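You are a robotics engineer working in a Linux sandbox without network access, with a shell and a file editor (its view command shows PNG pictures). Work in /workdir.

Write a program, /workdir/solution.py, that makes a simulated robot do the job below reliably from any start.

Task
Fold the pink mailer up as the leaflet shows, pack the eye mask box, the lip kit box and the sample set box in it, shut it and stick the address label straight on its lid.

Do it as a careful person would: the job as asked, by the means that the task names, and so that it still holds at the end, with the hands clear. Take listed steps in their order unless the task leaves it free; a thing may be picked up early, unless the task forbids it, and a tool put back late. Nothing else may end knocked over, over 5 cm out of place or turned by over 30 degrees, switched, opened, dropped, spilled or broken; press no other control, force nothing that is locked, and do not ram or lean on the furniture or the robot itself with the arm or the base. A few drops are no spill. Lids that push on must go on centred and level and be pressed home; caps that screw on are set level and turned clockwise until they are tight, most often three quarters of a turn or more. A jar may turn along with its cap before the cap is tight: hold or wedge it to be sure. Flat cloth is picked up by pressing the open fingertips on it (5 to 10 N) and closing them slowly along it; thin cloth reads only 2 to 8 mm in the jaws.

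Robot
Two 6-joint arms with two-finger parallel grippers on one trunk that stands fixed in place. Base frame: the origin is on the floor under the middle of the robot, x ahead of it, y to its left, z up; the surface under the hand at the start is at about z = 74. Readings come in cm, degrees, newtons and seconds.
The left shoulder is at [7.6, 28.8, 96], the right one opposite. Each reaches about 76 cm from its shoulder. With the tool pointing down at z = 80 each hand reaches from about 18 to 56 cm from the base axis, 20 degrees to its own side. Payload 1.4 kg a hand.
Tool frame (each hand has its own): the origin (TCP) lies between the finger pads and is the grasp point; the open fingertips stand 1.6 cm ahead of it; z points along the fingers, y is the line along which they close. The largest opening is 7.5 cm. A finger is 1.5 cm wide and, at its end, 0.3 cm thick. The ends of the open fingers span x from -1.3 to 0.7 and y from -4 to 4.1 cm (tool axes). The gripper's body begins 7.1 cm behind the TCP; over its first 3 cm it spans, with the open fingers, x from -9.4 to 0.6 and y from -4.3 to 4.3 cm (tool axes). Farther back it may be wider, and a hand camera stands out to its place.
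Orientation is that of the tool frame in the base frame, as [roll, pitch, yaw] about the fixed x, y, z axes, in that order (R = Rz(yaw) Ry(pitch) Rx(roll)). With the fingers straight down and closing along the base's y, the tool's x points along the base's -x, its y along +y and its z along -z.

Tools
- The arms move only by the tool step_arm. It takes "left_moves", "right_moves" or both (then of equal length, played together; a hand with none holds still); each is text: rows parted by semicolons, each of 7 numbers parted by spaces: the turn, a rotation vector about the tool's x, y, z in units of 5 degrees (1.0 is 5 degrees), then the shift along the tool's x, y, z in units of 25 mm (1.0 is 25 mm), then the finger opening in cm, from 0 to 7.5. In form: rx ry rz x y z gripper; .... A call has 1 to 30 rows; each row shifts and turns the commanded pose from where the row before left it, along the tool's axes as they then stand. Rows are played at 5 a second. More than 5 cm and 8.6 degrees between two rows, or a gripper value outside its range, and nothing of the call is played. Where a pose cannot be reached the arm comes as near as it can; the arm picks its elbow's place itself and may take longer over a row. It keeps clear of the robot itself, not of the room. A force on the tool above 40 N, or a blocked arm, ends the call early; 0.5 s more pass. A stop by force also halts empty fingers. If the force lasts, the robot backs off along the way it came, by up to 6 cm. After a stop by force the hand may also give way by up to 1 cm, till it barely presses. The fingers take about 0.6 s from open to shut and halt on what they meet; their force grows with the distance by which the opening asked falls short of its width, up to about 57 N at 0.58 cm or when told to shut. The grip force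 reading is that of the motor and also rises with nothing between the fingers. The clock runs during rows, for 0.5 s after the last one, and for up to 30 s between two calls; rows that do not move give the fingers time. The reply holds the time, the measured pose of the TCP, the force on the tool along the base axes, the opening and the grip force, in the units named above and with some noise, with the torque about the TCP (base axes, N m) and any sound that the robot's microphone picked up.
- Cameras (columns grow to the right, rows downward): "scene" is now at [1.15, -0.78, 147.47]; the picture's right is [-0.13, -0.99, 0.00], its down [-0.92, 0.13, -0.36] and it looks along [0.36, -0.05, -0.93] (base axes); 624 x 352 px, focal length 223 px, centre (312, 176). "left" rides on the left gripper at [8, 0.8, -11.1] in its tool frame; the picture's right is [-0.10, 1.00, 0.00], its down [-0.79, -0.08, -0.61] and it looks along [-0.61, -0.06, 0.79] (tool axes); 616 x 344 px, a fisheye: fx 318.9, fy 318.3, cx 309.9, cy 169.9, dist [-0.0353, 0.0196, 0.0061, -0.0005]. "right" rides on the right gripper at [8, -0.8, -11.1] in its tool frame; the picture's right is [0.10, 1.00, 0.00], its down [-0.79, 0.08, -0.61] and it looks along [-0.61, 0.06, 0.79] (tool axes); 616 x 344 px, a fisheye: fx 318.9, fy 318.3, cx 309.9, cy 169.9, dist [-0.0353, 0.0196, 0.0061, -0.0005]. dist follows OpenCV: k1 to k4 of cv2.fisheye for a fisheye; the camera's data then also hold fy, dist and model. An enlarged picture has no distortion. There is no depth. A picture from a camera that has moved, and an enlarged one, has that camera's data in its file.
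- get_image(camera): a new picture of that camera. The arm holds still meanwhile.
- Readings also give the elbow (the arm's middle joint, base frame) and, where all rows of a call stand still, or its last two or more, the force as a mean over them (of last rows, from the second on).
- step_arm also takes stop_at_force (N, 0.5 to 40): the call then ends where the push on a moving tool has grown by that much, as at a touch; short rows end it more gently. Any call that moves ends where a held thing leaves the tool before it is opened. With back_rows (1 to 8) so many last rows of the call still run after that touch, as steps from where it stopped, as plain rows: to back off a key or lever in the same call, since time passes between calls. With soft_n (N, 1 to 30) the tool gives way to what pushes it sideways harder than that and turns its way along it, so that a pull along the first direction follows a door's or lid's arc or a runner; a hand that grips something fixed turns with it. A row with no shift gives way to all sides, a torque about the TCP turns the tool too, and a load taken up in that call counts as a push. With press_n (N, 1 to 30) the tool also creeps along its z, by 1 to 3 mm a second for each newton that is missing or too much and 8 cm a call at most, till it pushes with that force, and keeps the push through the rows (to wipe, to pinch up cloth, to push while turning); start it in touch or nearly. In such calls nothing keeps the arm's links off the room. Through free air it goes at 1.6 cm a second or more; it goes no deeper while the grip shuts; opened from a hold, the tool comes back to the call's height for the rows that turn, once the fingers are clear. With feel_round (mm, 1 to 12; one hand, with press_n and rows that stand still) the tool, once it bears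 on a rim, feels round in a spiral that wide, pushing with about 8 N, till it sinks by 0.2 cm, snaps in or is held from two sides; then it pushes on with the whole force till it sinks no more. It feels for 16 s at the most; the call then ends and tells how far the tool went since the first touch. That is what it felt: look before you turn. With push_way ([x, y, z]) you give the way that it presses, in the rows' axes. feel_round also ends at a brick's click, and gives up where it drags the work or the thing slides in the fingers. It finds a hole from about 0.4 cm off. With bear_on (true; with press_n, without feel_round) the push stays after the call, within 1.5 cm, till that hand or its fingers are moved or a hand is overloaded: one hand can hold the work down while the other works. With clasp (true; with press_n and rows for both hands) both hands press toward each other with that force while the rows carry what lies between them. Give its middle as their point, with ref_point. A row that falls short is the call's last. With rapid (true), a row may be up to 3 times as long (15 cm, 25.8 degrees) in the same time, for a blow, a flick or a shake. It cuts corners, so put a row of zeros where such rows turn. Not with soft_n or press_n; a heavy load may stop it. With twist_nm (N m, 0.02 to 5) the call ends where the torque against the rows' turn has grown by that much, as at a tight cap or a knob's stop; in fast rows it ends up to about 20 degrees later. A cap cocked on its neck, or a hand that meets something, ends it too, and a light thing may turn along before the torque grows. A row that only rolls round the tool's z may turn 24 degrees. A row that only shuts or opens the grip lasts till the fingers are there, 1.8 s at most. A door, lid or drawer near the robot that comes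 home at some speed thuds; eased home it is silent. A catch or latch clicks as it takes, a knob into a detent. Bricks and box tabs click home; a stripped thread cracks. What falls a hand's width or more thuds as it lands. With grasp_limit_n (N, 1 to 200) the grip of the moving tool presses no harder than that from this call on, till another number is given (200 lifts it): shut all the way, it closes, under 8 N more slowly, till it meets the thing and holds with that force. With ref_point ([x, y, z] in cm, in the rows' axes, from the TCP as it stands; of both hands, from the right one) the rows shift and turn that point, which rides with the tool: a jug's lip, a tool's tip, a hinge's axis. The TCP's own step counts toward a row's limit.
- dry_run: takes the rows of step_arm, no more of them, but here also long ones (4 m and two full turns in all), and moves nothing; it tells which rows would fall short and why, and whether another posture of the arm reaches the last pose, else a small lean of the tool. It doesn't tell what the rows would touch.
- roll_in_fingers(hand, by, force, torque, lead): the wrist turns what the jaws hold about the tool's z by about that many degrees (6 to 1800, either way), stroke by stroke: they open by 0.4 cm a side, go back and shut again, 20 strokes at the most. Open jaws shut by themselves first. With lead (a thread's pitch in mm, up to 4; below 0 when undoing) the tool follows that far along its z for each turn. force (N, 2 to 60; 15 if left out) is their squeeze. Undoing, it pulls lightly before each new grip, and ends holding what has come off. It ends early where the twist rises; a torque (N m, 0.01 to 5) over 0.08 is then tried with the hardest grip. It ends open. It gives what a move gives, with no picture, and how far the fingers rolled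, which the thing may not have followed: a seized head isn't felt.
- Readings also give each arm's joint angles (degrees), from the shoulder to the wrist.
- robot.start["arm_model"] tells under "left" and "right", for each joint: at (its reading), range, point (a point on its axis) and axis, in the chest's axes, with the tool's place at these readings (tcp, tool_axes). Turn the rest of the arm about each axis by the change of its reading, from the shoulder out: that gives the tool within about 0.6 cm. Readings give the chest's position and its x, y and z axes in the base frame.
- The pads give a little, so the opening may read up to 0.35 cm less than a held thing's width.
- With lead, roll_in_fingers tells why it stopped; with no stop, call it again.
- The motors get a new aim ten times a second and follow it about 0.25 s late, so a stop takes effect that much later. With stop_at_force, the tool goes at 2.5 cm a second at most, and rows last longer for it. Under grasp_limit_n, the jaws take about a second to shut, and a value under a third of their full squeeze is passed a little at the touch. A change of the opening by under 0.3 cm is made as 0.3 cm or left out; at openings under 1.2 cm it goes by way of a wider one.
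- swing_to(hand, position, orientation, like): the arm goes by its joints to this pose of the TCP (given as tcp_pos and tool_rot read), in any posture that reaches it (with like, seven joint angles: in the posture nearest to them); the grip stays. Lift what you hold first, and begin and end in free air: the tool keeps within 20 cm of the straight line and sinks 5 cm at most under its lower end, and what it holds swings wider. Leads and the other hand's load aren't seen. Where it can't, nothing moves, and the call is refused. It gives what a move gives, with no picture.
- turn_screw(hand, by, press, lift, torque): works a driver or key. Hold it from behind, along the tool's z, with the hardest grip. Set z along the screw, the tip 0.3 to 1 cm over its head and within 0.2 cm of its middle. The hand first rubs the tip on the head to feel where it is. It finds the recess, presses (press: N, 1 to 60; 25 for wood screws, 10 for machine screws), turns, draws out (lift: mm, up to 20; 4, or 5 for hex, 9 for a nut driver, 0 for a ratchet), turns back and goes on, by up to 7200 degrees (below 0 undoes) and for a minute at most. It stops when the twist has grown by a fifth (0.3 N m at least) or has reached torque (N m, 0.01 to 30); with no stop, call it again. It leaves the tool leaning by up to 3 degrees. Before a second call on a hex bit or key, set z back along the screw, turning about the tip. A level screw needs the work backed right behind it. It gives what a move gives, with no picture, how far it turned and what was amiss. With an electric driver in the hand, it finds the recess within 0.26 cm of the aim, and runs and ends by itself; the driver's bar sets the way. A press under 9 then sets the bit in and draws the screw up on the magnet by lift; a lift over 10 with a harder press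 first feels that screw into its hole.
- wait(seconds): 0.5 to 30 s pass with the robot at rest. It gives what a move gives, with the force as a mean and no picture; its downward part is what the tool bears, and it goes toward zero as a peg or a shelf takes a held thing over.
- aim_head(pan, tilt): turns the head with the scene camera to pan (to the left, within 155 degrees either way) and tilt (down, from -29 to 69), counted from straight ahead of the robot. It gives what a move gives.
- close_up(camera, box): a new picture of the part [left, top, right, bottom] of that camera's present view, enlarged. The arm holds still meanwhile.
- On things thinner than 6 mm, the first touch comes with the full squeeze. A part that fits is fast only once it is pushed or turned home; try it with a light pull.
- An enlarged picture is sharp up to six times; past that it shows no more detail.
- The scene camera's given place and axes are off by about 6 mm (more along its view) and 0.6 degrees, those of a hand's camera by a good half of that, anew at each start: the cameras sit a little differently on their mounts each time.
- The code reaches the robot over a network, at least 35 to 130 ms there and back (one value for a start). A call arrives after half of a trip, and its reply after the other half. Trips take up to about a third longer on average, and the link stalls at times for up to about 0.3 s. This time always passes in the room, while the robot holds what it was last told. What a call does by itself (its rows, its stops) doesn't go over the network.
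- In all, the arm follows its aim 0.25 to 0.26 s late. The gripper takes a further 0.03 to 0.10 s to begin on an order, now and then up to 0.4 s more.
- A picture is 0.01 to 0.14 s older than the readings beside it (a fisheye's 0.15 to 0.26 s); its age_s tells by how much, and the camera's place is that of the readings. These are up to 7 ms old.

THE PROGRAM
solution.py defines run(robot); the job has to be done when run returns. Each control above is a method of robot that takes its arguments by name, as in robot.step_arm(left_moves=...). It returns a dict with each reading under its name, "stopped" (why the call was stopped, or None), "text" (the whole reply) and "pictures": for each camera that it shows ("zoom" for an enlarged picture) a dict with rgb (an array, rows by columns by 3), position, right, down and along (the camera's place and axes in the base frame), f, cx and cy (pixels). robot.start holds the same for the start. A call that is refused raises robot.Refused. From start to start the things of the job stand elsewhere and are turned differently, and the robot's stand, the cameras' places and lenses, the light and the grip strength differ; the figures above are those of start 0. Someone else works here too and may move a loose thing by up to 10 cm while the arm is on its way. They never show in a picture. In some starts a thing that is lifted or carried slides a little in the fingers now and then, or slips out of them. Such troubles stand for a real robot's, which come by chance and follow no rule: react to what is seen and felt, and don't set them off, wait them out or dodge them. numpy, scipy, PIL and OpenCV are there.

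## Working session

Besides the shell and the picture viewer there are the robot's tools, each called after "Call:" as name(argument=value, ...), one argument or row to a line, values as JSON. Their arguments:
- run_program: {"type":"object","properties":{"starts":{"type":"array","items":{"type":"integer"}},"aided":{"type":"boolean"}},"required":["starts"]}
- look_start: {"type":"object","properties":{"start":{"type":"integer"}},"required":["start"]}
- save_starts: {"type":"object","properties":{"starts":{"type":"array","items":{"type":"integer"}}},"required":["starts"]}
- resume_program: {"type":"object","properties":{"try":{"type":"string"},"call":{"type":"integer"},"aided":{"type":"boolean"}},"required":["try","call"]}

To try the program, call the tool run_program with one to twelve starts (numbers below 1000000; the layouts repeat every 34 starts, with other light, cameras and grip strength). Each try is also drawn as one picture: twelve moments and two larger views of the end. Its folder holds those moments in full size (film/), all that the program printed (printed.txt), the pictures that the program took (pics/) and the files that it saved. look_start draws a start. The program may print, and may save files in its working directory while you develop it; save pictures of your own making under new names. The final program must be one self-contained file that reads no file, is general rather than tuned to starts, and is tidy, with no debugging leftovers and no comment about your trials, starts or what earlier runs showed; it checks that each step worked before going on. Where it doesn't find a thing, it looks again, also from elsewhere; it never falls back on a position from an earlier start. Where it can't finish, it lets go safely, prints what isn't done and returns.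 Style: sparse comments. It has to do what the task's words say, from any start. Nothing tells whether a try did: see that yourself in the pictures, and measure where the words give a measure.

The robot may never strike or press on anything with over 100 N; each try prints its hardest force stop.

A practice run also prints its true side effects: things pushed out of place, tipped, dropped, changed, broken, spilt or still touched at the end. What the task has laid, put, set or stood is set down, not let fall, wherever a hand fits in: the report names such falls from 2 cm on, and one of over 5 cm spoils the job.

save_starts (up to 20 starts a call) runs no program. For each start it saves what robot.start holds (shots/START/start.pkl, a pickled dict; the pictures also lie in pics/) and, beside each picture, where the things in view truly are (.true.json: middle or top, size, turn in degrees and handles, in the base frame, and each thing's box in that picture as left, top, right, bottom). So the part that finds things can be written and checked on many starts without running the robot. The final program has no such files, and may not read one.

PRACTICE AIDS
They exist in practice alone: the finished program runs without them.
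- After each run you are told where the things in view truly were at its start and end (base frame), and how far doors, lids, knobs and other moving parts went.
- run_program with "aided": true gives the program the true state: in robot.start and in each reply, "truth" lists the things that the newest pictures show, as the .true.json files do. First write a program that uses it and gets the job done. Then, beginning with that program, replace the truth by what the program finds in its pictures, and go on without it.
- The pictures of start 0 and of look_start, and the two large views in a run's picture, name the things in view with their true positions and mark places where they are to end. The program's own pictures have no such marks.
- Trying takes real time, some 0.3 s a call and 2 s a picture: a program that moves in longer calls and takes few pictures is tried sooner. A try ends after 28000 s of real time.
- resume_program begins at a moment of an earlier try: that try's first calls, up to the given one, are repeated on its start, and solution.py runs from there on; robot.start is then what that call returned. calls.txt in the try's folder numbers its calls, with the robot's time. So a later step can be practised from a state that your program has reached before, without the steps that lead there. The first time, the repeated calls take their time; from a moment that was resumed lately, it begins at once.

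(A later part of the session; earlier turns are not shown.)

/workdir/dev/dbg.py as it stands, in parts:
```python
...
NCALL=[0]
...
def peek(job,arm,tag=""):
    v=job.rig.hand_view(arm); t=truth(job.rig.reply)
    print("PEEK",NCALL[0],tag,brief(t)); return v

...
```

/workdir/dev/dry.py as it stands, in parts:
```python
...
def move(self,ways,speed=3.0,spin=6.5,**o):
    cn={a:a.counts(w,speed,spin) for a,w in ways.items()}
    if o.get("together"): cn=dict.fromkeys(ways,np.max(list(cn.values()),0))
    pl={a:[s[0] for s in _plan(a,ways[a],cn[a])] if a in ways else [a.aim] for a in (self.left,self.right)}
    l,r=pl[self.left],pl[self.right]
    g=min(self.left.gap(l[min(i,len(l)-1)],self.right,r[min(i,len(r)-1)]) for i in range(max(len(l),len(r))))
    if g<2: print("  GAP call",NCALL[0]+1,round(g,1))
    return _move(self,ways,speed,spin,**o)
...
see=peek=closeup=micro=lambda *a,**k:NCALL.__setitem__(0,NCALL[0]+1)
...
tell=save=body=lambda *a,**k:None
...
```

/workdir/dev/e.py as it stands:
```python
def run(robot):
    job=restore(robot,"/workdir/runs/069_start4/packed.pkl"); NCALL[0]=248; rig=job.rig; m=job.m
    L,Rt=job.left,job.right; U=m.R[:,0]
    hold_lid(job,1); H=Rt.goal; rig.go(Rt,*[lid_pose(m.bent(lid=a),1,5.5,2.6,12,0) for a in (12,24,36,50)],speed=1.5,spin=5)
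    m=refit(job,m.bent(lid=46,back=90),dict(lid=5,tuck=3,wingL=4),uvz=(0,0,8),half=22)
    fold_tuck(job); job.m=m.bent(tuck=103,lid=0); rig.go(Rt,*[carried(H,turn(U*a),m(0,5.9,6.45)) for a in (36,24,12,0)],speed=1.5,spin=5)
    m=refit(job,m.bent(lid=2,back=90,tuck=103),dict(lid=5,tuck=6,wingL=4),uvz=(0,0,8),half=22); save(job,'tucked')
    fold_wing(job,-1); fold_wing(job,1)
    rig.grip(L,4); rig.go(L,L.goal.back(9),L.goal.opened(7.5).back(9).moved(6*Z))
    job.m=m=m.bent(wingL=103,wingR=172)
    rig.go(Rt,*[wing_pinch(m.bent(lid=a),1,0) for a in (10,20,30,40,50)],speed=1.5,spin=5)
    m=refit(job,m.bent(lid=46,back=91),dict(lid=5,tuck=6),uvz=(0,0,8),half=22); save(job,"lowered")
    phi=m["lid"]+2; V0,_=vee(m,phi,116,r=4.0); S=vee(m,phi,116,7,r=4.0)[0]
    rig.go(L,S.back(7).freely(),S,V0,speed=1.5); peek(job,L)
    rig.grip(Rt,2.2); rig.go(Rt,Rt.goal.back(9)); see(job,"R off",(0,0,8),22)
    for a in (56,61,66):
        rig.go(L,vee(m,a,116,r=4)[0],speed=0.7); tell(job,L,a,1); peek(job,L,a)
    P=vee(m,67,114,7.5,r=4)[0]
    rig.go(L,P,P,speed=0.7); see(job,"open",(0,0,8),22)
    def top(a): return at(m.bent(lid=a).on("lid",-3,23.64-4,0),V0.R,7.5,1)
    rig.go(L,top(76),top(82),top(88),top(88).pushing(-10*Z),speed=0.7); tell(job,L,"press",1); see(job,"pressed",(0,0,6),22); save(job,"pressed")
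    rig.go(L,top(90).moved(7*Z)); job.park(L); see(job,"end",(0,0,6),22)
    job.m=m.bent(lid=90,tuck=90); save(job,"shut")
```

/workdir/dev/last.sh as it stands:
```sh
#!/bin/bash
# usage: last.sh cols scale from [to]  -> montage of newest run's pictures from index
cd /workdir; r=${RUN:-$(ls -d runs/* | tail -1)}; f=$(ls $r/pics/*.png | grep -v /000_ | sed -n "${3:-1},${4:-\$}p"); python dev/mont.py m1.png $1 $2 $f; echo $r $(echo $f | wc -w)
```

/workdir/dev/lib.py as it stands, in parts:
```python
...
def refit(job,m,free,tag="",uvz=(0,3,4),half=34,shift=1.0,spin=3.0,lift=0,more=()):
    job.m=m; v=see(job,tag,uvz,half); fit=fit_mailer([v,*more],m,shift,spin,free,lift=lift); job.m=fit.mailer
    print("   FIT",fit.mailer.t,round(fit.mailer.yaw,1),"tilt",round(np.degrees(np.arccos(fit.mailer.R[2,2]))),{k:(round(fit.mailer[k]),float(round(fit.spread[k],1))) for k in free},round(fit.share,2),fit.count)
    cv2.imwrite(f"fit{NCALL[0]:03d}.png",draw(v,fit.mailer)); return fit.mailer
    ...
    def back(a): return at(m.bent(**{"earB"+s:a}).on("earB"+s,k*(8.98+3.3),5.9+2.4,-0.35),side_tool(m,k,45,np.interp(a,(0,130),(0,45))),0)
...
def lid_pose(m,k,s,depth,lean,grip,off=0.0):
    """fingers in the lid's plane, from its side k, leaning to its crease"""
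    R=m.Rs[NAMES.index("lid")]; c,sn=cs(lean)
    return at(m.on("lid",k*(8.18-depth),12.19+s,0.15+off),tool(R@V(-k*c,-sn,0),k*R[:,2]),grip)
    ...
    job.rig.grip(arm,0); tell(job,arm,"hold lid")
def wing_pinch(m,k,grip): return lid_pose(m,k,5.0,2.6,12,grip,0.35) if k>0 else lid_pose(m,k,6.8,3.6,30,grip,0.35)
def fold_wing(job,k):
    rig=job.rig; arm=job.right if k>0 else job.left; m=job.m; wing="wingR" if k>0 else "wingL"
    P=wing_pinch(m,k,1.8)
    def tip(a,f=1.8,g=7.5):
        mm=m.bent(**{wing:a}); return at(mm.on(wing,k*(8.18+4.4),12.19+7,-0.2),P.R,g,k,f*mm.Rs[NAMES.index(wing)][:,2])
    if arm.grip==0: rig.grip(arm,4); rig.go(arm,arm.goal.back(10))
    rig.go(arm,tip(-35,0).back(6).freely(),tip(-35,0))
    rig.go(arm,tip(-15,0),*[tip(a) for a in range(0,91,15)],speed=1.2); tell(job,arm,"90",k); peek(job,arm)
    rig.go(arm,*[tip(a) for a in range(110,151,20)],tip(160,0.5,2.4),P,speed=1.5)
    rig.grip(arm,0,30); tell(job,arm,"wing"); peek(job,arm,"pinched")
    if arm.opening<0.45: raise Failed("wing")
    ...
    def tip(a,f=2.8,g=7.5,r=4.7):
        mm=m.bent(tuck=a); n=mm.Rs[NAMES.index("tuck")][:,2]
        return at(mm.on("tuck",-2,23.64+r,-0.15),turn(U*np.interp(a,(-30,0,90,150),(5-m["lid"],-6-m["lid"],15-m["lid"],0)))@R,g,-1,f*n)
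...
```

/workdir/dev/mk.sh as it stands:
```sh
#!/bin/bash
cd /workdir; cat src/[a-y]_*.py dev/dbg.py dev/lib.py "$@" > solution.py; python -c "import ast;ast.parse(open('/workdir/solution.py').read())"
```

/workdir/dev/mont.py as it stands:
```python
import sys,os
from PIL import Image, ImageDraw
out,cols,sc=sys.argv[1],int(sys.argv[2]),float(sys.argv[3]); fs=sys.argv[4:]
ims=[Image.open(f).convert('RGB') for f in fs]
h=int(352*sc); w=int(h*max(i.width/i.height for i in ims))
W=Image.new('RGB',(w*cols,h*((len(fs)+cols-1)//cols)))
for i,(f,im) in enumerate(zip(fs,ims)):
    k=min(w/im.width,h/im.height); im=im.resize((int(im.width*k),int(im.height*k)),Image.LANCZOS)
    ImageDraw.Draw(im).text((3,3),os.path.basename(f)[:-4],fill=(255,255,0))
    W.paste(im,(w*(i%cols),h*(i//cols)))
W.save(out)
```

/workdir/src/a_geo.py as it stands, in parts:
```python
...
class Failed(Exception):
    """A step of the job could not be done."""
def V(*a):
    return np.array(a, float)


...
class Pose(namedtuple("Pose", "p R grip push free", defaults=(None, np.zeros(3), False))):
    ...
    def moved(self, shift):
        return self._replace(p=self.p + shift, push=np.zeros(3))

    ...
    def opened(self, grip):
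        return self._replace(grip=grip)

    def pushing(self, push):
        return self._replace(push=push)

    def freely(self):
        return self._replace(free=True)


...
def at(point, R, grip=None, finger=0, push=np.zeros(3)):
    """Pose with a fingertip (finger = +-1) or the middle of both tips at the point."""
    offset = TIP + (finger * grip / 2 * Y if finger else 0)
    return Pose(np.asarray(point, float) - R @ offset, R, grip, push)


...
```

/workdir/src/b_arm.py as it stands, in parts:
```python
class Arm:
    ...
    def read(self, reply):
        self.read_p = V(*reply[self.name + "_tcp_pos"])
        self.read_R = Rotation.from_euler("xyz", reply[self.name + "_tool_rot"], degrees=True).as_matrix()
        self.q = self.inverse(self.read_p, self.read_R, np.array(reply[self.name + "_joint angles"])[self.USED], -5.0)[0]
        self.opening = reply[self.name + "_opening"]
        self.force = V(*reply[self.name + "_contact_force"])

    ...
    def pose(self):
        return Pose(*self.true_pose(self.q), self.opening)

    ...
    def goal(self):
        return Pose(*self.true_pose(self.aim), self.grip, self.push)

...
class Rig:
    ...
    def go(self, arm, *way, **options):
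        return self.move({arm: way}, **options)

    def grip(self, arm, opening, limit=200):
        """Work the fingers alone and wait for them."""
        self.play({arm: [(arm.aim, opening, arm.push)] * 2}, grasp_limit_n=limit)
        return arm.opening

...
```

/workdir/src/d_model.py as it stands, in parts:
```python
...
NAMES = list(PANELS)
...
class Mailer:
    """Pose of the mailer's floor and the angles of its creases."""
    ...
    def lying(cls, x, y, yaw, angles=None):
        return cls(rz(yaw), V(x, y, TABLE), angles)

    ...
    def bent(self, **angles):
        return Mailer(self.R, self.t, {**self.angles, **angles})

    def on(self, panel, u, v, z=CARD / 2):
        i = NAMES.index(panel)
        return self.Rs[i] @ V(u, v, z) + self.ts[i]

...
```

Call:
resume_program(
  try="069_start4",
  call=248,
  aided=true,
)

```text
start 4: the program crashed; ended at 599 s after 20 calls; force stops 0; side effects: parcel lid is still touched; parcel right dust is still touched; picture: runs/076_start4/film.png
truly, at the start (base frame, cm): pink mailer middle [36.6, -5.0, 74.1], turned -91.0 degrees; eye mask box middle [46.0, -43.1, 74.8], turned -52.0 degrees; pink mailer inside top [37.0, -5.0, 74.3], turned -91.0 degrees; lip kit box middle [29.1, -38.5, 74.8], turned -45.0 degrees; sample set box middle [51.3, -26.4, 74.8], turned 76.0 degrees; address label middle [39.3, 32.5, 81.5], turned -111.0 degrees; pink mailer right inner wall middle [36.3, -24.4, 74.1], turned to 0.0 degrees (shut 90.0, open 0.0); label feeder middle [42.6, 31.2, 77.7], turned -111.0 degrees; pink mailer right wall top middle [36.4, -21.0, 74.1], turned to 0.0 degrees (shut 90.0, open 0.0); pink mailer right front ear middle [27.5, -16.5, 74.1], turned to -0.0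 degrees (shut 90.0, open 0.0); pink mailer right outer wall middle [36.4, -17.5, 74.1], turned to -0.0 degrees (shut 90.0, open 0.0); pink mailer right back ear middle [45.4, -16.8, 74.1], turned to 0.0 degrees (shut 90.0, open 0.0); pink mailer front wall middle [27.6, -4.9, 74.1], turned to 0.0 degrees (shut 90.0, open 0.0); pink mailer left inner wall middle [37.0, 14.4, 74.1], turned to 0.0 degrees (shut 90.0, open 0.0); mailer leaflet middle [63.4, 36.2, 87.3], turned -90.0 degrees; pink mailer left wall top middle [36.9, 11.0, 74.1], turned to 0.0 degrees (shut 90.0, open 0.0)
truly, at the end (base frame, cm): pink mailer middle [41.2, 4.7, 74.2], turned -93.0 degrees; eye mask box middle [41.0, 4.9, 75.1], turned 89.0 degrees; pink mailer inside top [41.6, 4.7, 74.3], turned -93.0 degrees; lip kit box middle [41.0, 4.7, 76.8], turned 88.0 degrees; sample set box middle [41.0, 4.3, 78.5], turned 89.0 degrees; address label middle [39.3, 32.5, 81.5], turned -111.0 degrees; pink mailer right lid wing middle [46.6, -6.1, 86.3], turned to -4.0 degrees (shut 90.0, open 0.0); pink mailer lid middle [47.0, 4.5, 86.2], turned to 1.1 degrees (shut 90.0, open 0.0); pink mailer right wall top middle [40.8, -4.3, 80.5], turned to 88.9 degrees (shut 90.0, open 0.0); pink mailer tuck flap middle [44.1, 4.6, 91.6], turned to 96.0 degrees (shut 90.0, open 0.0); pink mailer right inner wall middle [40.8, -3.9, 77.4], turned to 90.4 degrees (shut 90.0, open 0.0); pink mailer right outer wall middle [40.7, -4.6, 77.4], turned to 89.6 degrees (shut 90.0, open 0.0); pink mailer back wall middle [47.1, 4.4, 77.4], turned to 90.0 degrees (shut 90.0, open 0.0); pink mailer front wall middle [35.3, 5.0, 77.3], turned to 89.4 degrees (shut 90.0, open 0.0); pink mailer left lid wing middle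 [47.5, 15.0, 86.3], turned to -1.3 degrees (shut 90.0, open 0.0); pink mailer left wall top middle [41.6, 13.7, 80.5], turned to 87.2 degrees (shut 90.0, open 0.0)
truly, parts that move: pink mailer right inner wall turns from 90 (shut) to 0 (open) degrees: 0 at the start, 0 to 92 on the way, 90.4 at the end; pink mailer right wall top turns from 90 (shut) to 0 (open) degrees: 0 at the start, 0 to 88.9 on the way, 88.9 at the end; pink mailer right front ear turns from 90 (shut) to 0 (open) degrees: -0 at the start, -0 to -0 on the way, -0 at the end; pink mailer right outer wall turns from 90 (shut) to 0 (open) degrees: -0 at the start, -0 to 89.6 on the way, 89.6 at the end; pink mailer right back ear turns from 90 (shut) to 0 (open) degrees: 0 at the start, 0 to 0 on the way, 0 at the end; pink mailer front wall turns from 90 (shut) to 0 (open) degrees: 0 at the start, 0 to 89.4 on the way, 89.4 at the end; pink mailer left inner wall turns from 90 (shut) to 0 (open) degrees: 0 at the start, 0 to 92.4 on the way, 92.2 at the end; pink mailer left wall top turns from 90 (shut) to 0 (open) degrees: 0 at the start, 0 to 87.2 on the way, 87.2 at the end
2],-92.0,0) back=91.2 front=89.4 innerL=92.2 innerR=91.3 lid=46.8 outerR=89.6 topL=87.1 topR=88.1 wingR=-3.3
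   FIT [39.19  4.06 74.01] -92.0 tilt 0 {'lid': (47, 0.5), 'tuck': (0, 2.1), 'wingL': (-4, 1.0)} 0.51 93
90 [254] left tip [-2.22 -6.15 10.91] goal [-2.   -5.93 10.94] F [-0.5  -0.02  3.4 ] open 7.49 grip 0.1
PEEK 255  M=([40.2,4.7,74.1],-92.0,0) back=91.2 front=89.4 innerR=90.5 lid=48.3 outerR=89.6 topL=87.1 topR=88.9 tuck=86.2 wingL=-5.0 wingR=-3.4
   NOTE 256 stopped in row 11 (left hand): the held thing left the tool; the commanded pose is now the measured one
PEEK 259  M=([41.6,4.3,74.1],-95.0,0) front=89.4 innerL=92.2 innerR=90.4 lid=48.4 outerR=89.6 topL=87.1 topR=88.9 tuck=156.8 wingL=-5.1 wingR=-4.1
tuck [260] left tip [-1.95  0.66 11.6 ] goal [-2.    0.33 11.09] F [-0.2  -0.01  2.1 ] open 1.22 grip 27.8
PEEK 261 pinched M=([41.6,4.3,74.2],-95.0,0) front=89.4 innerL=92.2 innerR=90.4 lid=48.5 outerR=89.6 topL=87.1 topR=88.9 tuck=162.3 wingL=-5.1 wingR=-4.3
PEEK 265 released M=([41.3,4.4,74.2],-94.0,0) back=91.2 front=89.4 innerR=90.4 lid=48.1 outerR=89.6 topL=87.2 topR=88.9 tuck=96.0 wingL=-5.2 wingR=-4.0
SEE 267  M=([41.2,4.7,74.2],-93.0,0) back=90.0 front=89.4 innerR=90.4 outerR=89.6 topL=87.2 topR=88.9 tuck=96.0 wingR=-4.0
   FIT [40.46  4.21 74.01] -92.7 tilt 0 {'lid': (1, 0.3), 'tuck': (104, 5.9), 'wingL': (0, 1.6)} 0.56 125
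SAVED tucked after call 267 t None
Traceback (most recent call last):
  File "solution.py", line 1215, in run
    fold_wing(job,-1); fold_wing(job,1)
    ~~~~~~~~~^^^^^^^^
  File "solution.py", line 1183, in fold_wing
    rig.go(arm,tip(-35,0).back(6).freely(),tip(-35,0))
    ~~~~~~^^^^^^^^^^^^^^^^^^^^^^^^^^^^^^^^^^^^^^^^^^^^
  File "solution.py", line 372, in go
    return self.move({arm: way}, **options)
           ~~~~~~~~~^^^^^^^^^^^^^^^^^^^^^^^
  File "solution.py", line 342, in move
    plans = {arm: arm.plan(way, counts[arm]) for arm, way in ways.items()}
                  ~~~~~~~~^^^^^^^^^^^^^^^^^^
  File "solution.py", line 270, in plan
    out += self.travel(q, last.grip, pose)
           ~~~~~~~~~~~^^^^^^^^^^^^^^^^^^^^
  File "solution.py", line 287, in travel
    raise Failed(f"the {self.name} hand cannot reach {np.round(pose.p)}")
<run_path>.Failed: the left hand cannot reach [54. 22. 91.]
```

```bash
cd /workdir && python - <<'E'
s=open('dev/e.py').read()
a=s.index("    hold_lid"); b=s.index("    fold_wing(job,-1)")
s=s[:a]+'''    tell(job,Rt); rig.go(Rt,Rt.goal.moved(V(38.3,3,74)-m.t),speed=1)
    m=refit(job,Mailer.lying(38.3,3,m.yaw,m.angles),dict(lid=3,wingL=4),uvz=(0,0,8),half=22)
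'''+s[b:]
s=s.replace('"/workdir/runs/069_start4/packed.pkl"); NCALL[0]=248','"/workdir/runs/076_start4/tucked.pkl"); NCALL[0]=267')
open('dev/e.py','w').write(s)
E
sed -i 's/rig.go(arm,tip(-35,0).back(6).freely(),tip(-35,0))/rig.go(arm,tip(-25,0).back(4).freely(),tip(-25,0))/' dev/lib.py; dev/mk.sh dev/e.py && python dev/dry.py | grep -v "sphere 20"
```

```text
  WARN call 288 right room 0.5 step 9 / 10 joint margin [152.  75.  28.   2.  17.  59.]
  WARN call 293 right room 0.9 step 0 / 3 joint margin [151.  77.  19.   3.  13.  44.]
dry ok 307
```

Call:
resume_program(
  try="076_start4",
  call=267,
  aided=true,
)

```text
start 4: the program crashed; ended at 623 s after 18 calls; force stops 0; side effects: parcel lid is still touched; parcel left dust is still touched; parcel right dust is still touched; picture: runs/077_start4/film.png
truly, at the start (base frame, cm): pink mailer middle [36.6, -5.0, 74.1], turned -91.0 degrees; eye mask box middle [46.0, -43.1, 74.8], turned -52.0 degrees; pink mailer inside top [37.0, -5.0, 74.3], turned -91.0 degrees; lip kit box middle [29.1, -38.5, 74.8], turned -45.0 degrees; sample set box middle [51.3, -26.4, 74.8], turned 76.0 degrees; address label middle [39.3, 32.5, 81.5], turned -111.0 degrees; pink mailer right inner wall middle [36.3, -24.4, 74.1], turned to 0.0 degrees (shut 90.0, open 0.0); label feeder middle [42.6, 31.2, 77.7], turned -111.0 degrees; pink mailer right wall top middle [36.4, -21.0, 74.1], turned to 0.0 degrees (shut 90.0, open 0.0); pink mailer right front ear middle [27.5, -16.5, 74.1], turned to -0.0 degrees (shut 90.0, open 0.0); pink mailer right outer wall middle [36.4, -17.5, 74.1], turned to -0.0 degrees (shut 90.0, open 0.0); pink mailer right back ear middle [45.4, -16.8, 74.1],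 turned to 0.0 degrees (shut 90.0, open 0.0); pink mailer front wall middle [27.6, -4.9, 74.1], turned to 0.0 degrees (shut 90.0, open 0.0); pink mailer left inner wall middle [37.0, 14.4, 74.1], turned to 0.0 degrees (shut 90.0, open 0.0); mailer leaflet middle [63.4, 36.2, 87.3], turned -90.0 degrees; pink mailer left wall top middle [36.9, 11.0, 74.1], turned to 0.0 degrees (shut 90.0, open 0.0)
truly, at the end (base frame, cm): pink mailer middle [37.7, 2.4, 74.2], turned -94.0 degrees; eye mask box middle [37.5, 2.9, 75.1], turned 88.0 degrees; pink mailer inside top [38.1, 2.4, 74.3], turned -94.0 degrees; lip kit box middle [37.5, 2.7, 76.8], turned 87.0 degrees; sample set box middle [37.5, 2.3, 78.5], turned 88.0 degrees; address label middle [39.3, 32.5, 81.5], turned -111.0 degrees; pink mailer left lid wing middle [43.6, 7.9, 86.3], turned to 172.0 degrees (shut 90.0, open 0.0); pink mailer right lid wing middle [42.0, -8.3, 86.2], turned to 23.9 degrees (shut 90.0, open 0.0); pink mailer lid middle [43.6, 2.0, 86.2], turned to 1.4 degrees (shut 90.0, open 0.0); pink mailer left wall top middle [38.3, 11.4, 80.5], turned to 87.1 degrees (shut 90.0, open 0.0); pink mailer tuck flap middle [40.7, 2.2, 91.6], turned to 95.4 degrees (shut 90.0, open 0.0); pink mailer right wall top middle [37.2, -6.6, 80.5], turned to 88.9 degrees (shut 90.0, open 0.0); pink mailer left inner wall middle [38.3, 11.0, 77.5], turned to 92.2 degrees (shut 90.0, open 0.0); pink mailer right back ear middle [40.5, -6.8, 77.2], turned to 89.5 degrees (shut 90.0, open 0.0); pink mailer left outer wall middle [38.3, 11.7, 77.4], turned to 89.6 degrees (shut 90.0, open 0.0); pink mailer back wall middle [43.7, 2.0, 77.4], turned to 89.4 degrees (shut 90.0, open 0.0)
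truly, parts that move: pink mailer right inner wall turns from 90 (shut) to 0 (open) degrees: 0 at the start, 0 to 92 on the way, 90.4 at the end; pink mailer right wall top turns from 90 (shut) to 0 (open) degrees: 0 at the start, 0 to 88.9 on the way, 88.9 at the end; pink mailer right front ear turns from 90 (shut) to 0 (open) degrees: -0 at the start, -0 to -0 on the way, -0 at the end; pink mailer right outer wall turns from 90 (shut) to 0 (open) degrees: -0 at the start, -0 to 89.6 on the way, 89.6 at the end; pink mailer right back ear turns from 90 (shut) to 0 (open) degrees: 0 at the start, 0 to 89.5 on the way, 89.5 at the end; pink mailer front wall turns from 90 (shut) to 0 (open) degrees: 0 at the start, 0 to 89.4 on the way, 89.4 at the end; pink mailer left inner wall turns from 90 (shut) to 0 (open) degrees: 0 at the start, 0 to 92.4 on the way, 92.2 at the end; pink mailer left wall top turns from 90 (shut) to 0 (open) degrees: 0 at the start, 0 to 87.2 on the way, 87.1 at the end
 [267] right tip [ 6.12  5.41 12.37] goal [ 6.14  4.68 11.92] F [-0.23 -1.51 -0.1 ] open 0.2 grip 50.1
SEE 269  M=([38.9,3.6,74.2],-92.0,0) back=90.0 front=89.4 innerR=90.4 outerR=89.6 topL=87.2 topR=88.9 tuck=96.0 wingR=-4.1
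   FIT [38.21  3.12 74.  ] -92.3 tilt 0 {'lid': (1, 0.3), 'wingL': (2, 1.3)} 0.59 132
90 [272] left tip [-9.29  2.7  12.97] goal [-8.53  1.35 13.34] F [-5.37  4.09 -0.6 ] open 7.49 grip 0.1
PEEK 273  M=([37.6,3.5,74.2],-89.0,1) back=89.8 earBL=89.5 innerR=90.4 outerR=89.6 topL=87.1 topR=88.9 tuck=96.0 wingL=57.6 wingR=-2.5
wing [275] left tip [-5.49  5.66 12.41] goal [-4.58  5.41 13.23] F [-4.69 -0.29 -0.4 ] open 0.46 grip 30.1
PEEK 276 pinched M=([38.8,2.5,74.4],-92.0,2) back~=90 earBL=89.5 innerL=92.2 innerR=90.4 lid=3.3 outerR=89.6 topL=87.1 topR=88.9 tuck=95.5 wingL=172.0 wingR=-2.5
90 [281] right tip [ 9.49  3.7  13.27] goal [ 8.53  1.35 13.34] F [5.98 3.24 0.3 ] open 7.46 grip 0.1
PEEK 282  M=([37.5,2.7,74.2],-96.0,0) back=89.4 innerL=92.2 outerL=89.6 outerR=89.6 topL=87.1 topR=88.9 tuck=95.5 wingL=172.0 wingR=20.1
wing [284] right tip [ 5.76  6.83 12.45] goal [ 5.58  5.44 11.43] F [1.14 1.55 1.  ] open 0.0 grip 14.0
PEEK 285 pinched M=([37.7,2.4,74.2],-94.0,0) back=89.4 earBR=89.5 innerL=92.2 outerL=89.6 topL=87.1 topR=88.9 tuck=95.4 wingL=172.0 wingR=23.9
Traceback (most recent call last):
  File "solution.py", line 1213, in run
    fold_wing(job,-1); fold_wing(job,1)
                       ~~~~~~~~~^^^^^^^
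  File "solution.py", line 1187, in fold_wing
    if arm.opening<0.45: raise Failed("wing")
                         ^^^^^^^^^^^^^^^^^^^^
<run_path>.Failed: wing
```

```bash
cd /workdir && dev/last.sh 2 1.0 3 6
```

```text
runs/077_start4 4
```

View /workdir/m1.png

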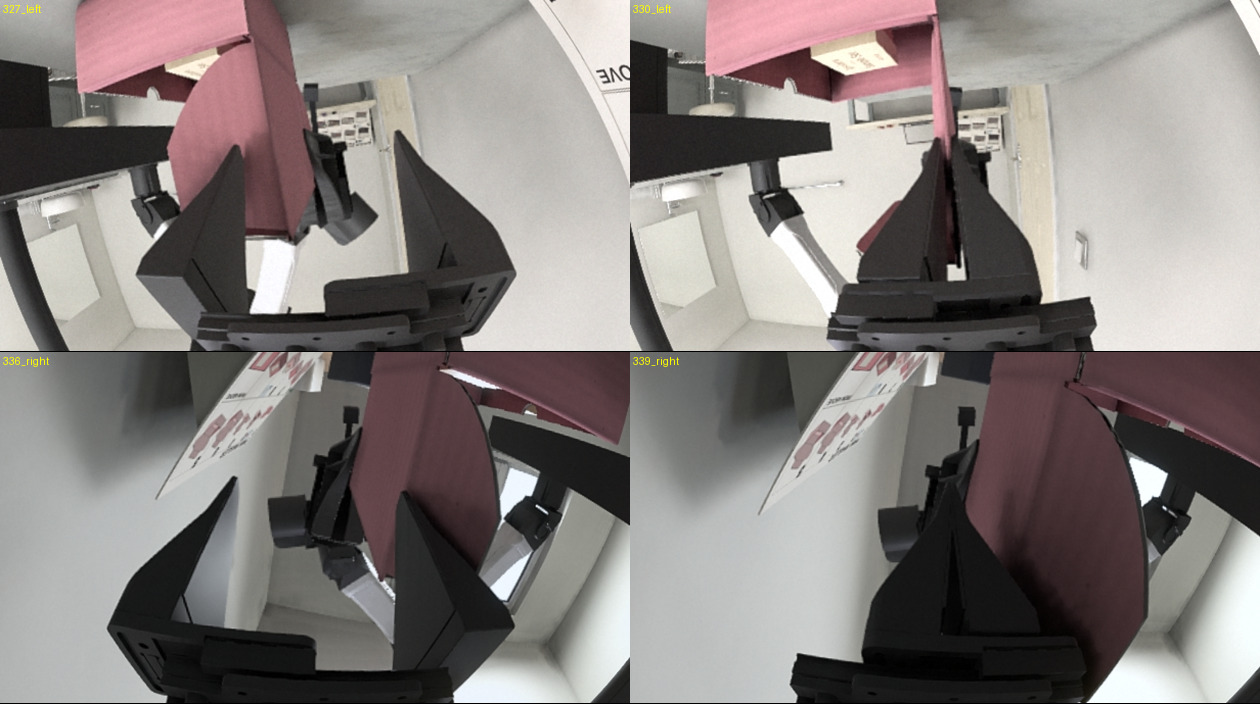

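```bash
cd /workdir && python - <<'E'
s=open('dev/lib.py').read()
s=s.replace('''    if arm.grip==0: rig.grip(arm,4); rig.go(arm,arm.goal.back(10))
    rig.go(arm,tip(-25''','''    other=job.left if k>0 else job.right
    if arm.grip==0: rig.go(arm,arm.goal.moved(0*Z)); rig.grip(arm,4); rig.go(arm,arm.goal.back(10))
    rig.go(other,other.pose.opened(0).pushing(-11*Z)); tell(job,other,"holder"); see(job,"held",(0,0,8),22)
    rig.go(arm,tip(-25''')
s=s.replace("m.bent(**{wing:a}); return at(mm.on(wing,k*(8.18+4.4)","m.bent(**{wing:a}); return at(mm.on(wing,k*(8.18+4.5)")
open('dev/lib.py','w').write(s)
s=open('dev/e.py').read()
s=s.replace("rig.grip(L,4); rig.go","rig.go(L,L.goal.moved(0*Z)); rig.grip(L,4); rig.go")
open('dev/e.py','w').write(s)
E
dev/mk.sh dev/e.py && python dev/dry.py | grep -v "sphere 20"
```

```text
  WARN call 294 right room 0.5 step 9 / 10 joint margin [152.  75.  28.   2.  17.  59.]
  WARN call 299 right room 0.9 step 0 / 3 joint margin [151.  77.  19.   3.  13.  44.]
dry ok 313
```

Call:
resume_program(
  try="076_start4",
  call=267,
  aided=true,
)

```text
start 4: the program crashed; ended at 612 s after 11 calls; force stops 0; side effects: parcel lid is still touched; parcel right dust is still touched; parcel left dust is still touched; picture: runs/078_start4/film.png
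truly, at the start (base frame, cm): pink mailer middle [36.6, -5.0, 74.1], turned -91.0 degrees; eye mask box middle [46.0, -43.1, 74.8], turned -52.0 degrees; pink mailer inside top [37.0, -5.0, 74.3], turned -91.0 degrees; lip kit box middle [29.1, -38.5, 74.8], turned -45.0 degrees; sample set box middle [51.3, -26.4, 74.8], turned 76.0 degrees; address label middle [39.3, 32.5, 81.5], turned -111.0 degrees; pink mailer right inner wall middle [36.3, -24.4, 74.1], turned to 0.0 degrees (shut 90.0, open 0.0); label feeder middle [42.6, 31.2, 77.7], turned -111.0 degrees; pink mailer right wall top middle [36.4, -21.0, 74.1], turned to 0.0 degrees (shut 90.0, open 0.0); pink mailer right front ear middle [27.5, -16.5, 74.1], turned to -0.0 degrees (shut 90.0, open 0.0); pink mailer right outer wall middle [36.4, -17.5, 74.1], turned to -0.0 degrees (shut 90.0, open 0.0); pink mailer right back ear middle [45.4, -16.8, 74.1], turned to 0.0 degrees (shut 90.0, open 0.0); pink mailer front wall middle [27.6, -4.9, 74.1], turned to 0.0 degrees (shut 90.0, open 0.0); pink mailer left inner wall middle [37.0, 14.4, 74.1], turned to 0.0 degrees (shut 90.0, open 0.0); mailer leaflet middle [63.4, 36.2, 87.3], turned -90.0 degrees; pink mailer left wall top middle [36.9, 11.0, 74.1], turned to 0.0 degrees (shut 90.0, open 0.0)
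truly, at the end (base frame, cm): pink mailer middle [39.0, 2.4, 75.3], turned -92.0 degrees; eye mask box middle [39.2, 2.7, 76.3], turned 88.0 degrees; pink mailer inside top [39.4, 2.4, 75.4], turned -92.0 degrees; lip kit box middle [39.7, 2.4, 77.8], turned 88.0 degrees; sample set box middle [40.1, 2.0, 79.5], turned 88.0 degrees; address label middle [39.3, 32.5, 81.5], turned -111.0 degrees; pink mailer left lid wing middle [45.7, 8.0, 86.1], turned to 172.0 degrees (shut 90.0, open 0.0); pink mailer right lid wing middle [45.4, -8.4, 86.1], turned to -2.1 degrees (shut 90.0, open 0.0); pink mailer right wall top middle [39.9, -6.7, 81.5], turned to 88.9 degrees (shut 90.0, open 0.0); pink mailer lid middle [45.7, 2.1, 86.0], turned to 16.0 degrees (shut 90.0, open 0.0); pink mailer left wall top middle [40.7, 11.4, 81.5], turned to 87.1 degrees (shut 90.0, open 0.0); pink mailer right back ear middle [42.4, -6.8, 77.7], turned to 89.5 degrees (shut 90.0, open 0.0); pink mailer tuck flap middle [42.6, 2.2, 91.2], turned to 96.3 degrees (shut 90.0, open 0.0); pink mailer right inner wall middle [39.3, -6.3, 78.5], turned to 90.4 degrees (shut 90.0, open 0.0); pink mailer right outer wall middle [39.2, -7.0, 78.4], turned to 89.6 degrees (shut 90.0, open 0.0); pink mailer left inner wall middle [40.0, 11.0, 78.5], turned to 92.2 degrees (shut 90.0, open 0.0)
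truly, parts that move: pink mailer right inner wall turns from 90 (shut) to 0 (open) degrees: 0 at the start, 0 to 90.4 on the way, 90.4 at the end; pink mailer right wall top turns from 90 (shut) to 0 (open) degrees: 0 at the start, 0 to 88.9 on the way, 88.9 at the end; pink mailer right front ear turns from 90 (shut) to 0 (open) degrees: -0 at the start, -0 to -0 on the way, -0 at the end; pink mailer right outer wall turns from 90 (shut) to 0 (open) degrees: -0 at the start, -0 to 89.6 on the way, 89.6 at the end; pink mailer right back ear turns from 90 (shut) to 0 (open) degrees: 0 at the start, 0 to 89.5 on the way, 89.5 at the end; pink mailer front wall turns from 90 (shut) to 0 (open) degrees: 0 at the start, 0 to 89.4 on the way, 89.4 at the end; pink mailer left inner wall turns from 90 (shut) to 0 (open) degrees: 0 at the start, 0 to 92.2 on the way, 92.2 at the end; pink mailer left wall top turns from 90 (shut) to 0 (open) degrees: 0 at the start, 0 to 87.2 on the way, 87.1 at the end
 [267] right tip [ 6.12  5.41 12.37] goal [ 6.14  4.68 11.92] F [-0.23 -1.51 -0.1 ] open 0.2 grip 50.1
SEE 269  M=([38.9,3.6,74.2],-92.0,0) back=90.0 front=89.4 innerR=90.4 outerR=89.6 topL=87.2 topR=88.9 tuck=96.0 wingR=-4.1
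   FIT [38.2   3.1  74.01] -92.2 tilt 0 {'lid': (1, 0.3), 'wingL': (2, 1.3)} 0.61 135
holder [270] right tip [ 6.33  5.61 12.02] goal [ 6.21  5.49 12.48] F [-0.31  0.09 10.8 ] open 0.2 grip 50.0
SEE 271 held M=([38.9,3.6,74.2],-92.0,0) back=89.8 front=89.4 innerR=90.4 lid=2.4 outerR=89.6 topL=87.1 topR=88.9 tuck=96.0 wingR=-4.1
90 [274] left tip [-8.53  1.15 13.23] goal [-8.53  1.26 13.34] F [-2.03  3.42 -0.8 ] open 7.49 grip 0.0
PEEK 275  M=([38.7,3.5,74.2],-91.0,0) back=89.6 innerL=92.2 innerR=90.4 lid=2.7 outerL=89.6 outerR=89.6 topL=87.1 topR=88.9 tuck=96.0 wingL=88.5 wingR=-2.9
wing [277] left tip [-5.62  6.55 12.71] goal [-4.58  5.41 13.23] F [-3.89 -0.45  1.5 ] open 0.43 grip 30.5
PEEK 278 pinched M=([39.0,2.4,75.3],-92.0,12) back~=92 earBR=89.5 innerL=92.2 innerR=90.4 lid=16.0 outerL=89.6 outerR=89.6 topL=87.1 topR=88.9 tuck=96.3 wingL=172.0 wingR=-2.1
Traceback (most recent call last):
  File "solution.py", line 1215, in run
    fold_wing(job,-1); fold_wing(job,1)
    ~~~~~~~~~^^^^^^^^
  File "solution.py", line 1189, in fold_wing
    if arm.opening<0.45: raise Failed("wing")
                         ^^^^^^^^^^^^^^^^^^^^
<run_path>.Failed: wing
```

```bash
cd /workdir && python - <<'E'
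s=open('dev/lib.py').read()
a=s.index("def wing_pinch"); b=s.index("def vee")
s=s[:a]+'''def wing_pinch(m,k,grip): return lid_pose(m,k,5.0,2.5,14,grip,0.35)
def fold_wing(job,k):
    rig=job.rig; arm,other=(job.right,job.left)[::k]; m=job.m; wing="wingR" if k>0 else "wingL"
    P=wing_pinch(m,k,1.8)
    def tip(a,f=1.8,g=7.5):
        mm=m.bent(**{wing:a}); r,s,lean=(np.interp(a,(60,130),x) for x in ((4.5,3.3),(6.5,5.2),(30,14)))
        return at(mm.on(wing,k*(8.18+r),12.19+s,-0.2),lid_pose(m,k,0,0,lean,0).R,g,k,f*mm.Rs[NAMES.index(wing)][:,2])
    if arm.grip==0: rig.grip(arm,4); rig.go(arm,arm.goal.back(10))
    H=other.pose.opened(0)
    rig.move({other:[H.pushing(-8*Z-1.0*m.R[:,1])],arm:[tip(-25,0).back(4).freely(),tip(-25,0)]})
    rig.go(arm,tip(-15,0),*[tip(a) for a in range(0,91,15)],speed=1.2); tell(job,arm,"90",k); peek(job,arm)
    rig.move({other:[H],arm:[tip(110),tip(130),tip(140,1,5),tip(150,0,2.6),P]},speed=1.5); peek(job,arm)
    rig.grip(arm,0,30); tell(job,arm,"wing"); peek(job,arm,"pinched")
    if arm.opening<0.35: raise Failed("wing")
'''+s[b:]
open('dev/lib.py','w').write(s)
s=open('dev/e.py').read()
s=s.replace("V(38.3,3,74)","V(38.5,0,74)").replace("Mailer.lying(38.3,3,","Mailer.lying(38.5,0,")
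open('dev/e.py','w').write(s)
E
dev/mk.sh dev/e.py && python dev/dry.py
```

```text
  HIT call 268 right wingR -1.1 step 0 / 5 sphere 20
  HIT call 271 right wingR -1.6 step 2 / 3 sphere 20
  HIT call 272 left wingL -1.8 step 7 / 8 sphere 20
  HIT call 274 right wingR -1.6 step 2 / 3 sphere 20
  HIT call 274 left feeder -1.3 step 0 / 5 sphere 23
  HIT call 274 left wingL -2.6 step 3 / 5 sphere 20
  HIT call 279 right wingR -0.8 step 0 / 4 sphere 20
  HIT call 281 left feeder -0.1 step 2 / 3 sphere 23
  HIT call 281 left wingL -2.4 step 0 / 3 sphere 20
  HIT call 282 right wingR -1.2 step 7 / 8 sphere 20
  HIT call 284 left feeder -0.1 step 2 / 3 sphere 23
  HIT call 284 left wingL -2.4 step 0 / 3 sphere 20
  HIT call 284 right wingR -2.6 step 2 / 5 sphere 20
  HIT call 288 left feeder -0.1 step 0 / 1 sphere 23
  HIT call 288 left wingL -2.4 step 0 / 1 sphere 20
  HIT call 290 left feeder -2.4 step 0 / 5 sphere 23
  HIT call 290 left wingL -1.0 step 0 / 5 sphere 20
  WARN call 291 right room 0.8 step 9 / 10 joint margin [158.  77.  25.   2.  15.  55.]
dry ok 310
```

Call:
resume_program(
  try="076_start4",
  call=267,
  aided=true,
)

```text
start 4: the program crashed; ended at 610 s after 10 calls; force stops 0; side effects: parcel label feed is still touched; parcel lid is still touched; parcel right dust is still touched; picture: runs/079_start4/film.png
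truly, at the start (base frame, cm): pink mailer middle [36.6, -5.0, 74.1], turned -91.0 degrees; eye mask box middle [46.0, -43.1, 74.8], turned -52.0 degrees; pink mailer inside top [37.0, -5.0, 74.3], turned -91.0 degrees; lip kit box middle [29.1, -38.5, 74.8], turned -45.0 degrees; sample set box middle [51.3, -26.4, 74.8], turned 76.0 degrees; address label middle [39.3, 32.5, 81.5], turned -111.0 degrees; pink mailer right inner wall middle [36.3, -24.4, 74.1], turned to 0.0 degrees (shut 90.0, open 0.0); label feeder middle [42.6, 31.2, 77.7], turned -111.0 degrees; pink mailer right wall top middle [36.4, -21.0, 74.1], turned to 0.0 degrees (shut 90.0, open 0.0); pink mailer right front ear middle [27.5, -16.5, 74.1], turned to -0.0 degrees (shut 90.0, open 0.0); pink mailer right outer wall middle [36.4, -17.5, 74.1], turned to -0.0 degrees (shut 90.0, open 0.0); pink mailer right back ear middle [45.4, -16.8, 74.1], turned to 0.0 degrees (shut 90.0, open 0.0); pink mailer front wall middle [27.6, -4.9, 74.1], turned to 0.0 degrees (shut 90.0, open 0.0); pink mailer left inner wall middle [37.0, 14.4, 74.1], turned to 0.0 degrees (shut 90.0, open 0.0); mailer leaflet middle [63.4, 36.2, 87.3], turned -90.0 degrees; pink mailer left wall top middle [36.9, 11.0, 74.1], turned to 0.0 degrees (shut 90.0, open 0.0)
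truly, at the end (base frame, cm): pink mailer middle [39.3, 0.2, 74.2], turned -92.0 degrees; eye mask box middle [39.2, 0.5, 75.1], turned 89.0 degrees; lip kit box middle [39.2, 0.2, 76.8], turned 89.0 degrees; sample set box middle [39.2, -0.1, 78.5], turned 89.0 degrees; address label middle [39.3, 32.5, 81.5], turned -111.0 degrees; pink mailer left lid wing middle [43.6, 9.7, 86.2], turned to 51.7 degrees (shut 90.0, open 0.0); pink mailer right lid wing middle [44.9, -10.5, 86.3], turned to -3.5 degrees (shut 90.0, open 0.0); pink mailer lid middle [45.1, 0.0, 86.2], turned to 2.3 degrees (shut 90.0, open 0.0); pink mailer right wall top middle [39.0, -8.8, 80.5], turned to 88.9 degrees (shut 90.0, open 0.0); pink mailer left wall top middle [39.6, 9.3, 80.5], turned to 87.1 degrees (shut 90.0, open 0.0); pink mailer tuck flap middle [42.2, 0.1, 91.5], turned to 95.9 degrees (shut 90.0, open 0.0); pink mailer right inner wall middle [39.0, -8.4, 77.4], turned to 90.4 degrees (shut 90.0, open 0.0); pink mailer right outer wall middle [39.0, -9.1, 77.3], turned to 89.6 degrees (shut 90.0, open 0.0); pink mailer left inner wall middle [39.6, 8.9, 77.4], turned to 92.2 degrees (shut 90.0, open 0.0); pink mailer left outer wall middle [39.6, 9.6, 77.3], turned to 89.6 degrees (shut 90.0, open 0.0); pink mailer back wall middle [45.3, 0.0, 77.3], turned to 89.5 degrees (shut 90.0, open 0.0)
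truly, parts that move: pink mailer right inner wall turns from 90 (shut) to 0 (open) degrees: 0 at the start, 0 to 90.4 on the way, 90.4 at the end; pink mailer right wall top turns from 90 (shut) to 0 (open) degrees: 0 at the start, 0 to 88.9 on the way, 88.9 at the end; pink mailer right front ear turns from 90 (shut) to 0 (open) degrees: -0 at the start, -0 to -0 on the way, -0 at the end; pink mailer right outer wall turns from 90 (shut) to 0 (open) degrees: -0 at the start, -0 to 89.6 on the way, 89.6 at the end; pink mailer right back ear turns from 90 (shut) to 0 (open) degrees: 0 at the start, 0 to 0 on the way, 0 at the end; pink mailer front wall turns from 90 (shut) to 0 (open) degrees: 0 at the start, 0 to 89.4 on the way, 89.4 at the end; pink mailer left inner wall turns from 90 (shut) to 0 (open) degrees: 0 at the start, 0 to 92.2 on the way, 92.2 at the end; pink mailer left wall top turns from 90 (shut) to 0 (open) degrees: 0 at the start, 0 to 87.2 on the way, 87.1 at the end
 [267] right tip [ 6.12  5.41 12.37] goal [ 6.14  4.68 11.92] F [-0.23 -1.51 -0.1 ] open 0.2 grip 50.1
SEE 269  M=([38.8,0.9,74.2],-92.0,0) back=90.1 front=89.4 innerR=90.4 outerR=89.6 topL=87.1 topR=88.9 tuck=96.0 wingR=-3.8
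   FIT [38.1   0.38 74.01] -91.8 tilt 0 {'lid': (1, 0.3), 'wingL': (1, 1.2)} 0.64 141
90 [272] left tip [-8.74  2.09 12.42] goal [-8.53  1.83 12.32] F [-3.06  2.01  0.7 ] open 7.49 grip 0.0
PEEK 273  M=([38.6,0.8,74.2],-90.0,0) back=89.6 innerL=92.2 innerR=90.4 lid=2.2 outerL=89.6 outerR=89.6 topL=87.1 topR=88.9 tuck=96.0 wingL=83.4 wingR=-2.9
PEEK 275  M=([39.4,0.0,74.2],-92.0,0) back=89.5 innerL=92.2 innerR=90.4 lid=2.1 outerL=89.6 outerR=89.6 topL=87.1 topR=88.9 tuck=95.9 wingL=51.8 wingR=-3.3
wing [276] left tip [-6.31  6.93 12.37] goal [-5.68  5.48 11.43] F [-0.11  0.2   1.3 ] open 0.0 grip 8.6
PEEK 277 pinched M=([39.4,0.2,74.2],-92.0,0) back=89.5 innerL=92.2 innerR=90.4 lid=2.3 outerL=89.6 outerR=89.6 topL=87.1 topR=88.9 tuck=95.9 wingL=51.7 wingR=-3.5
Traceback (most recent call last):
  File "solution.py", line 1215, in run
    fold_wing(job,-1); fold_wing(job,1)
    ~~~~~~~~~^^^^^^^^
  File "solution.py", line 1189, in fold_wing
    if arm.opening<0.35: raise Failed("wing")
                         ^^^^^^^^^^^^^^^^^^^^
<run_path>.Failed: wing
```

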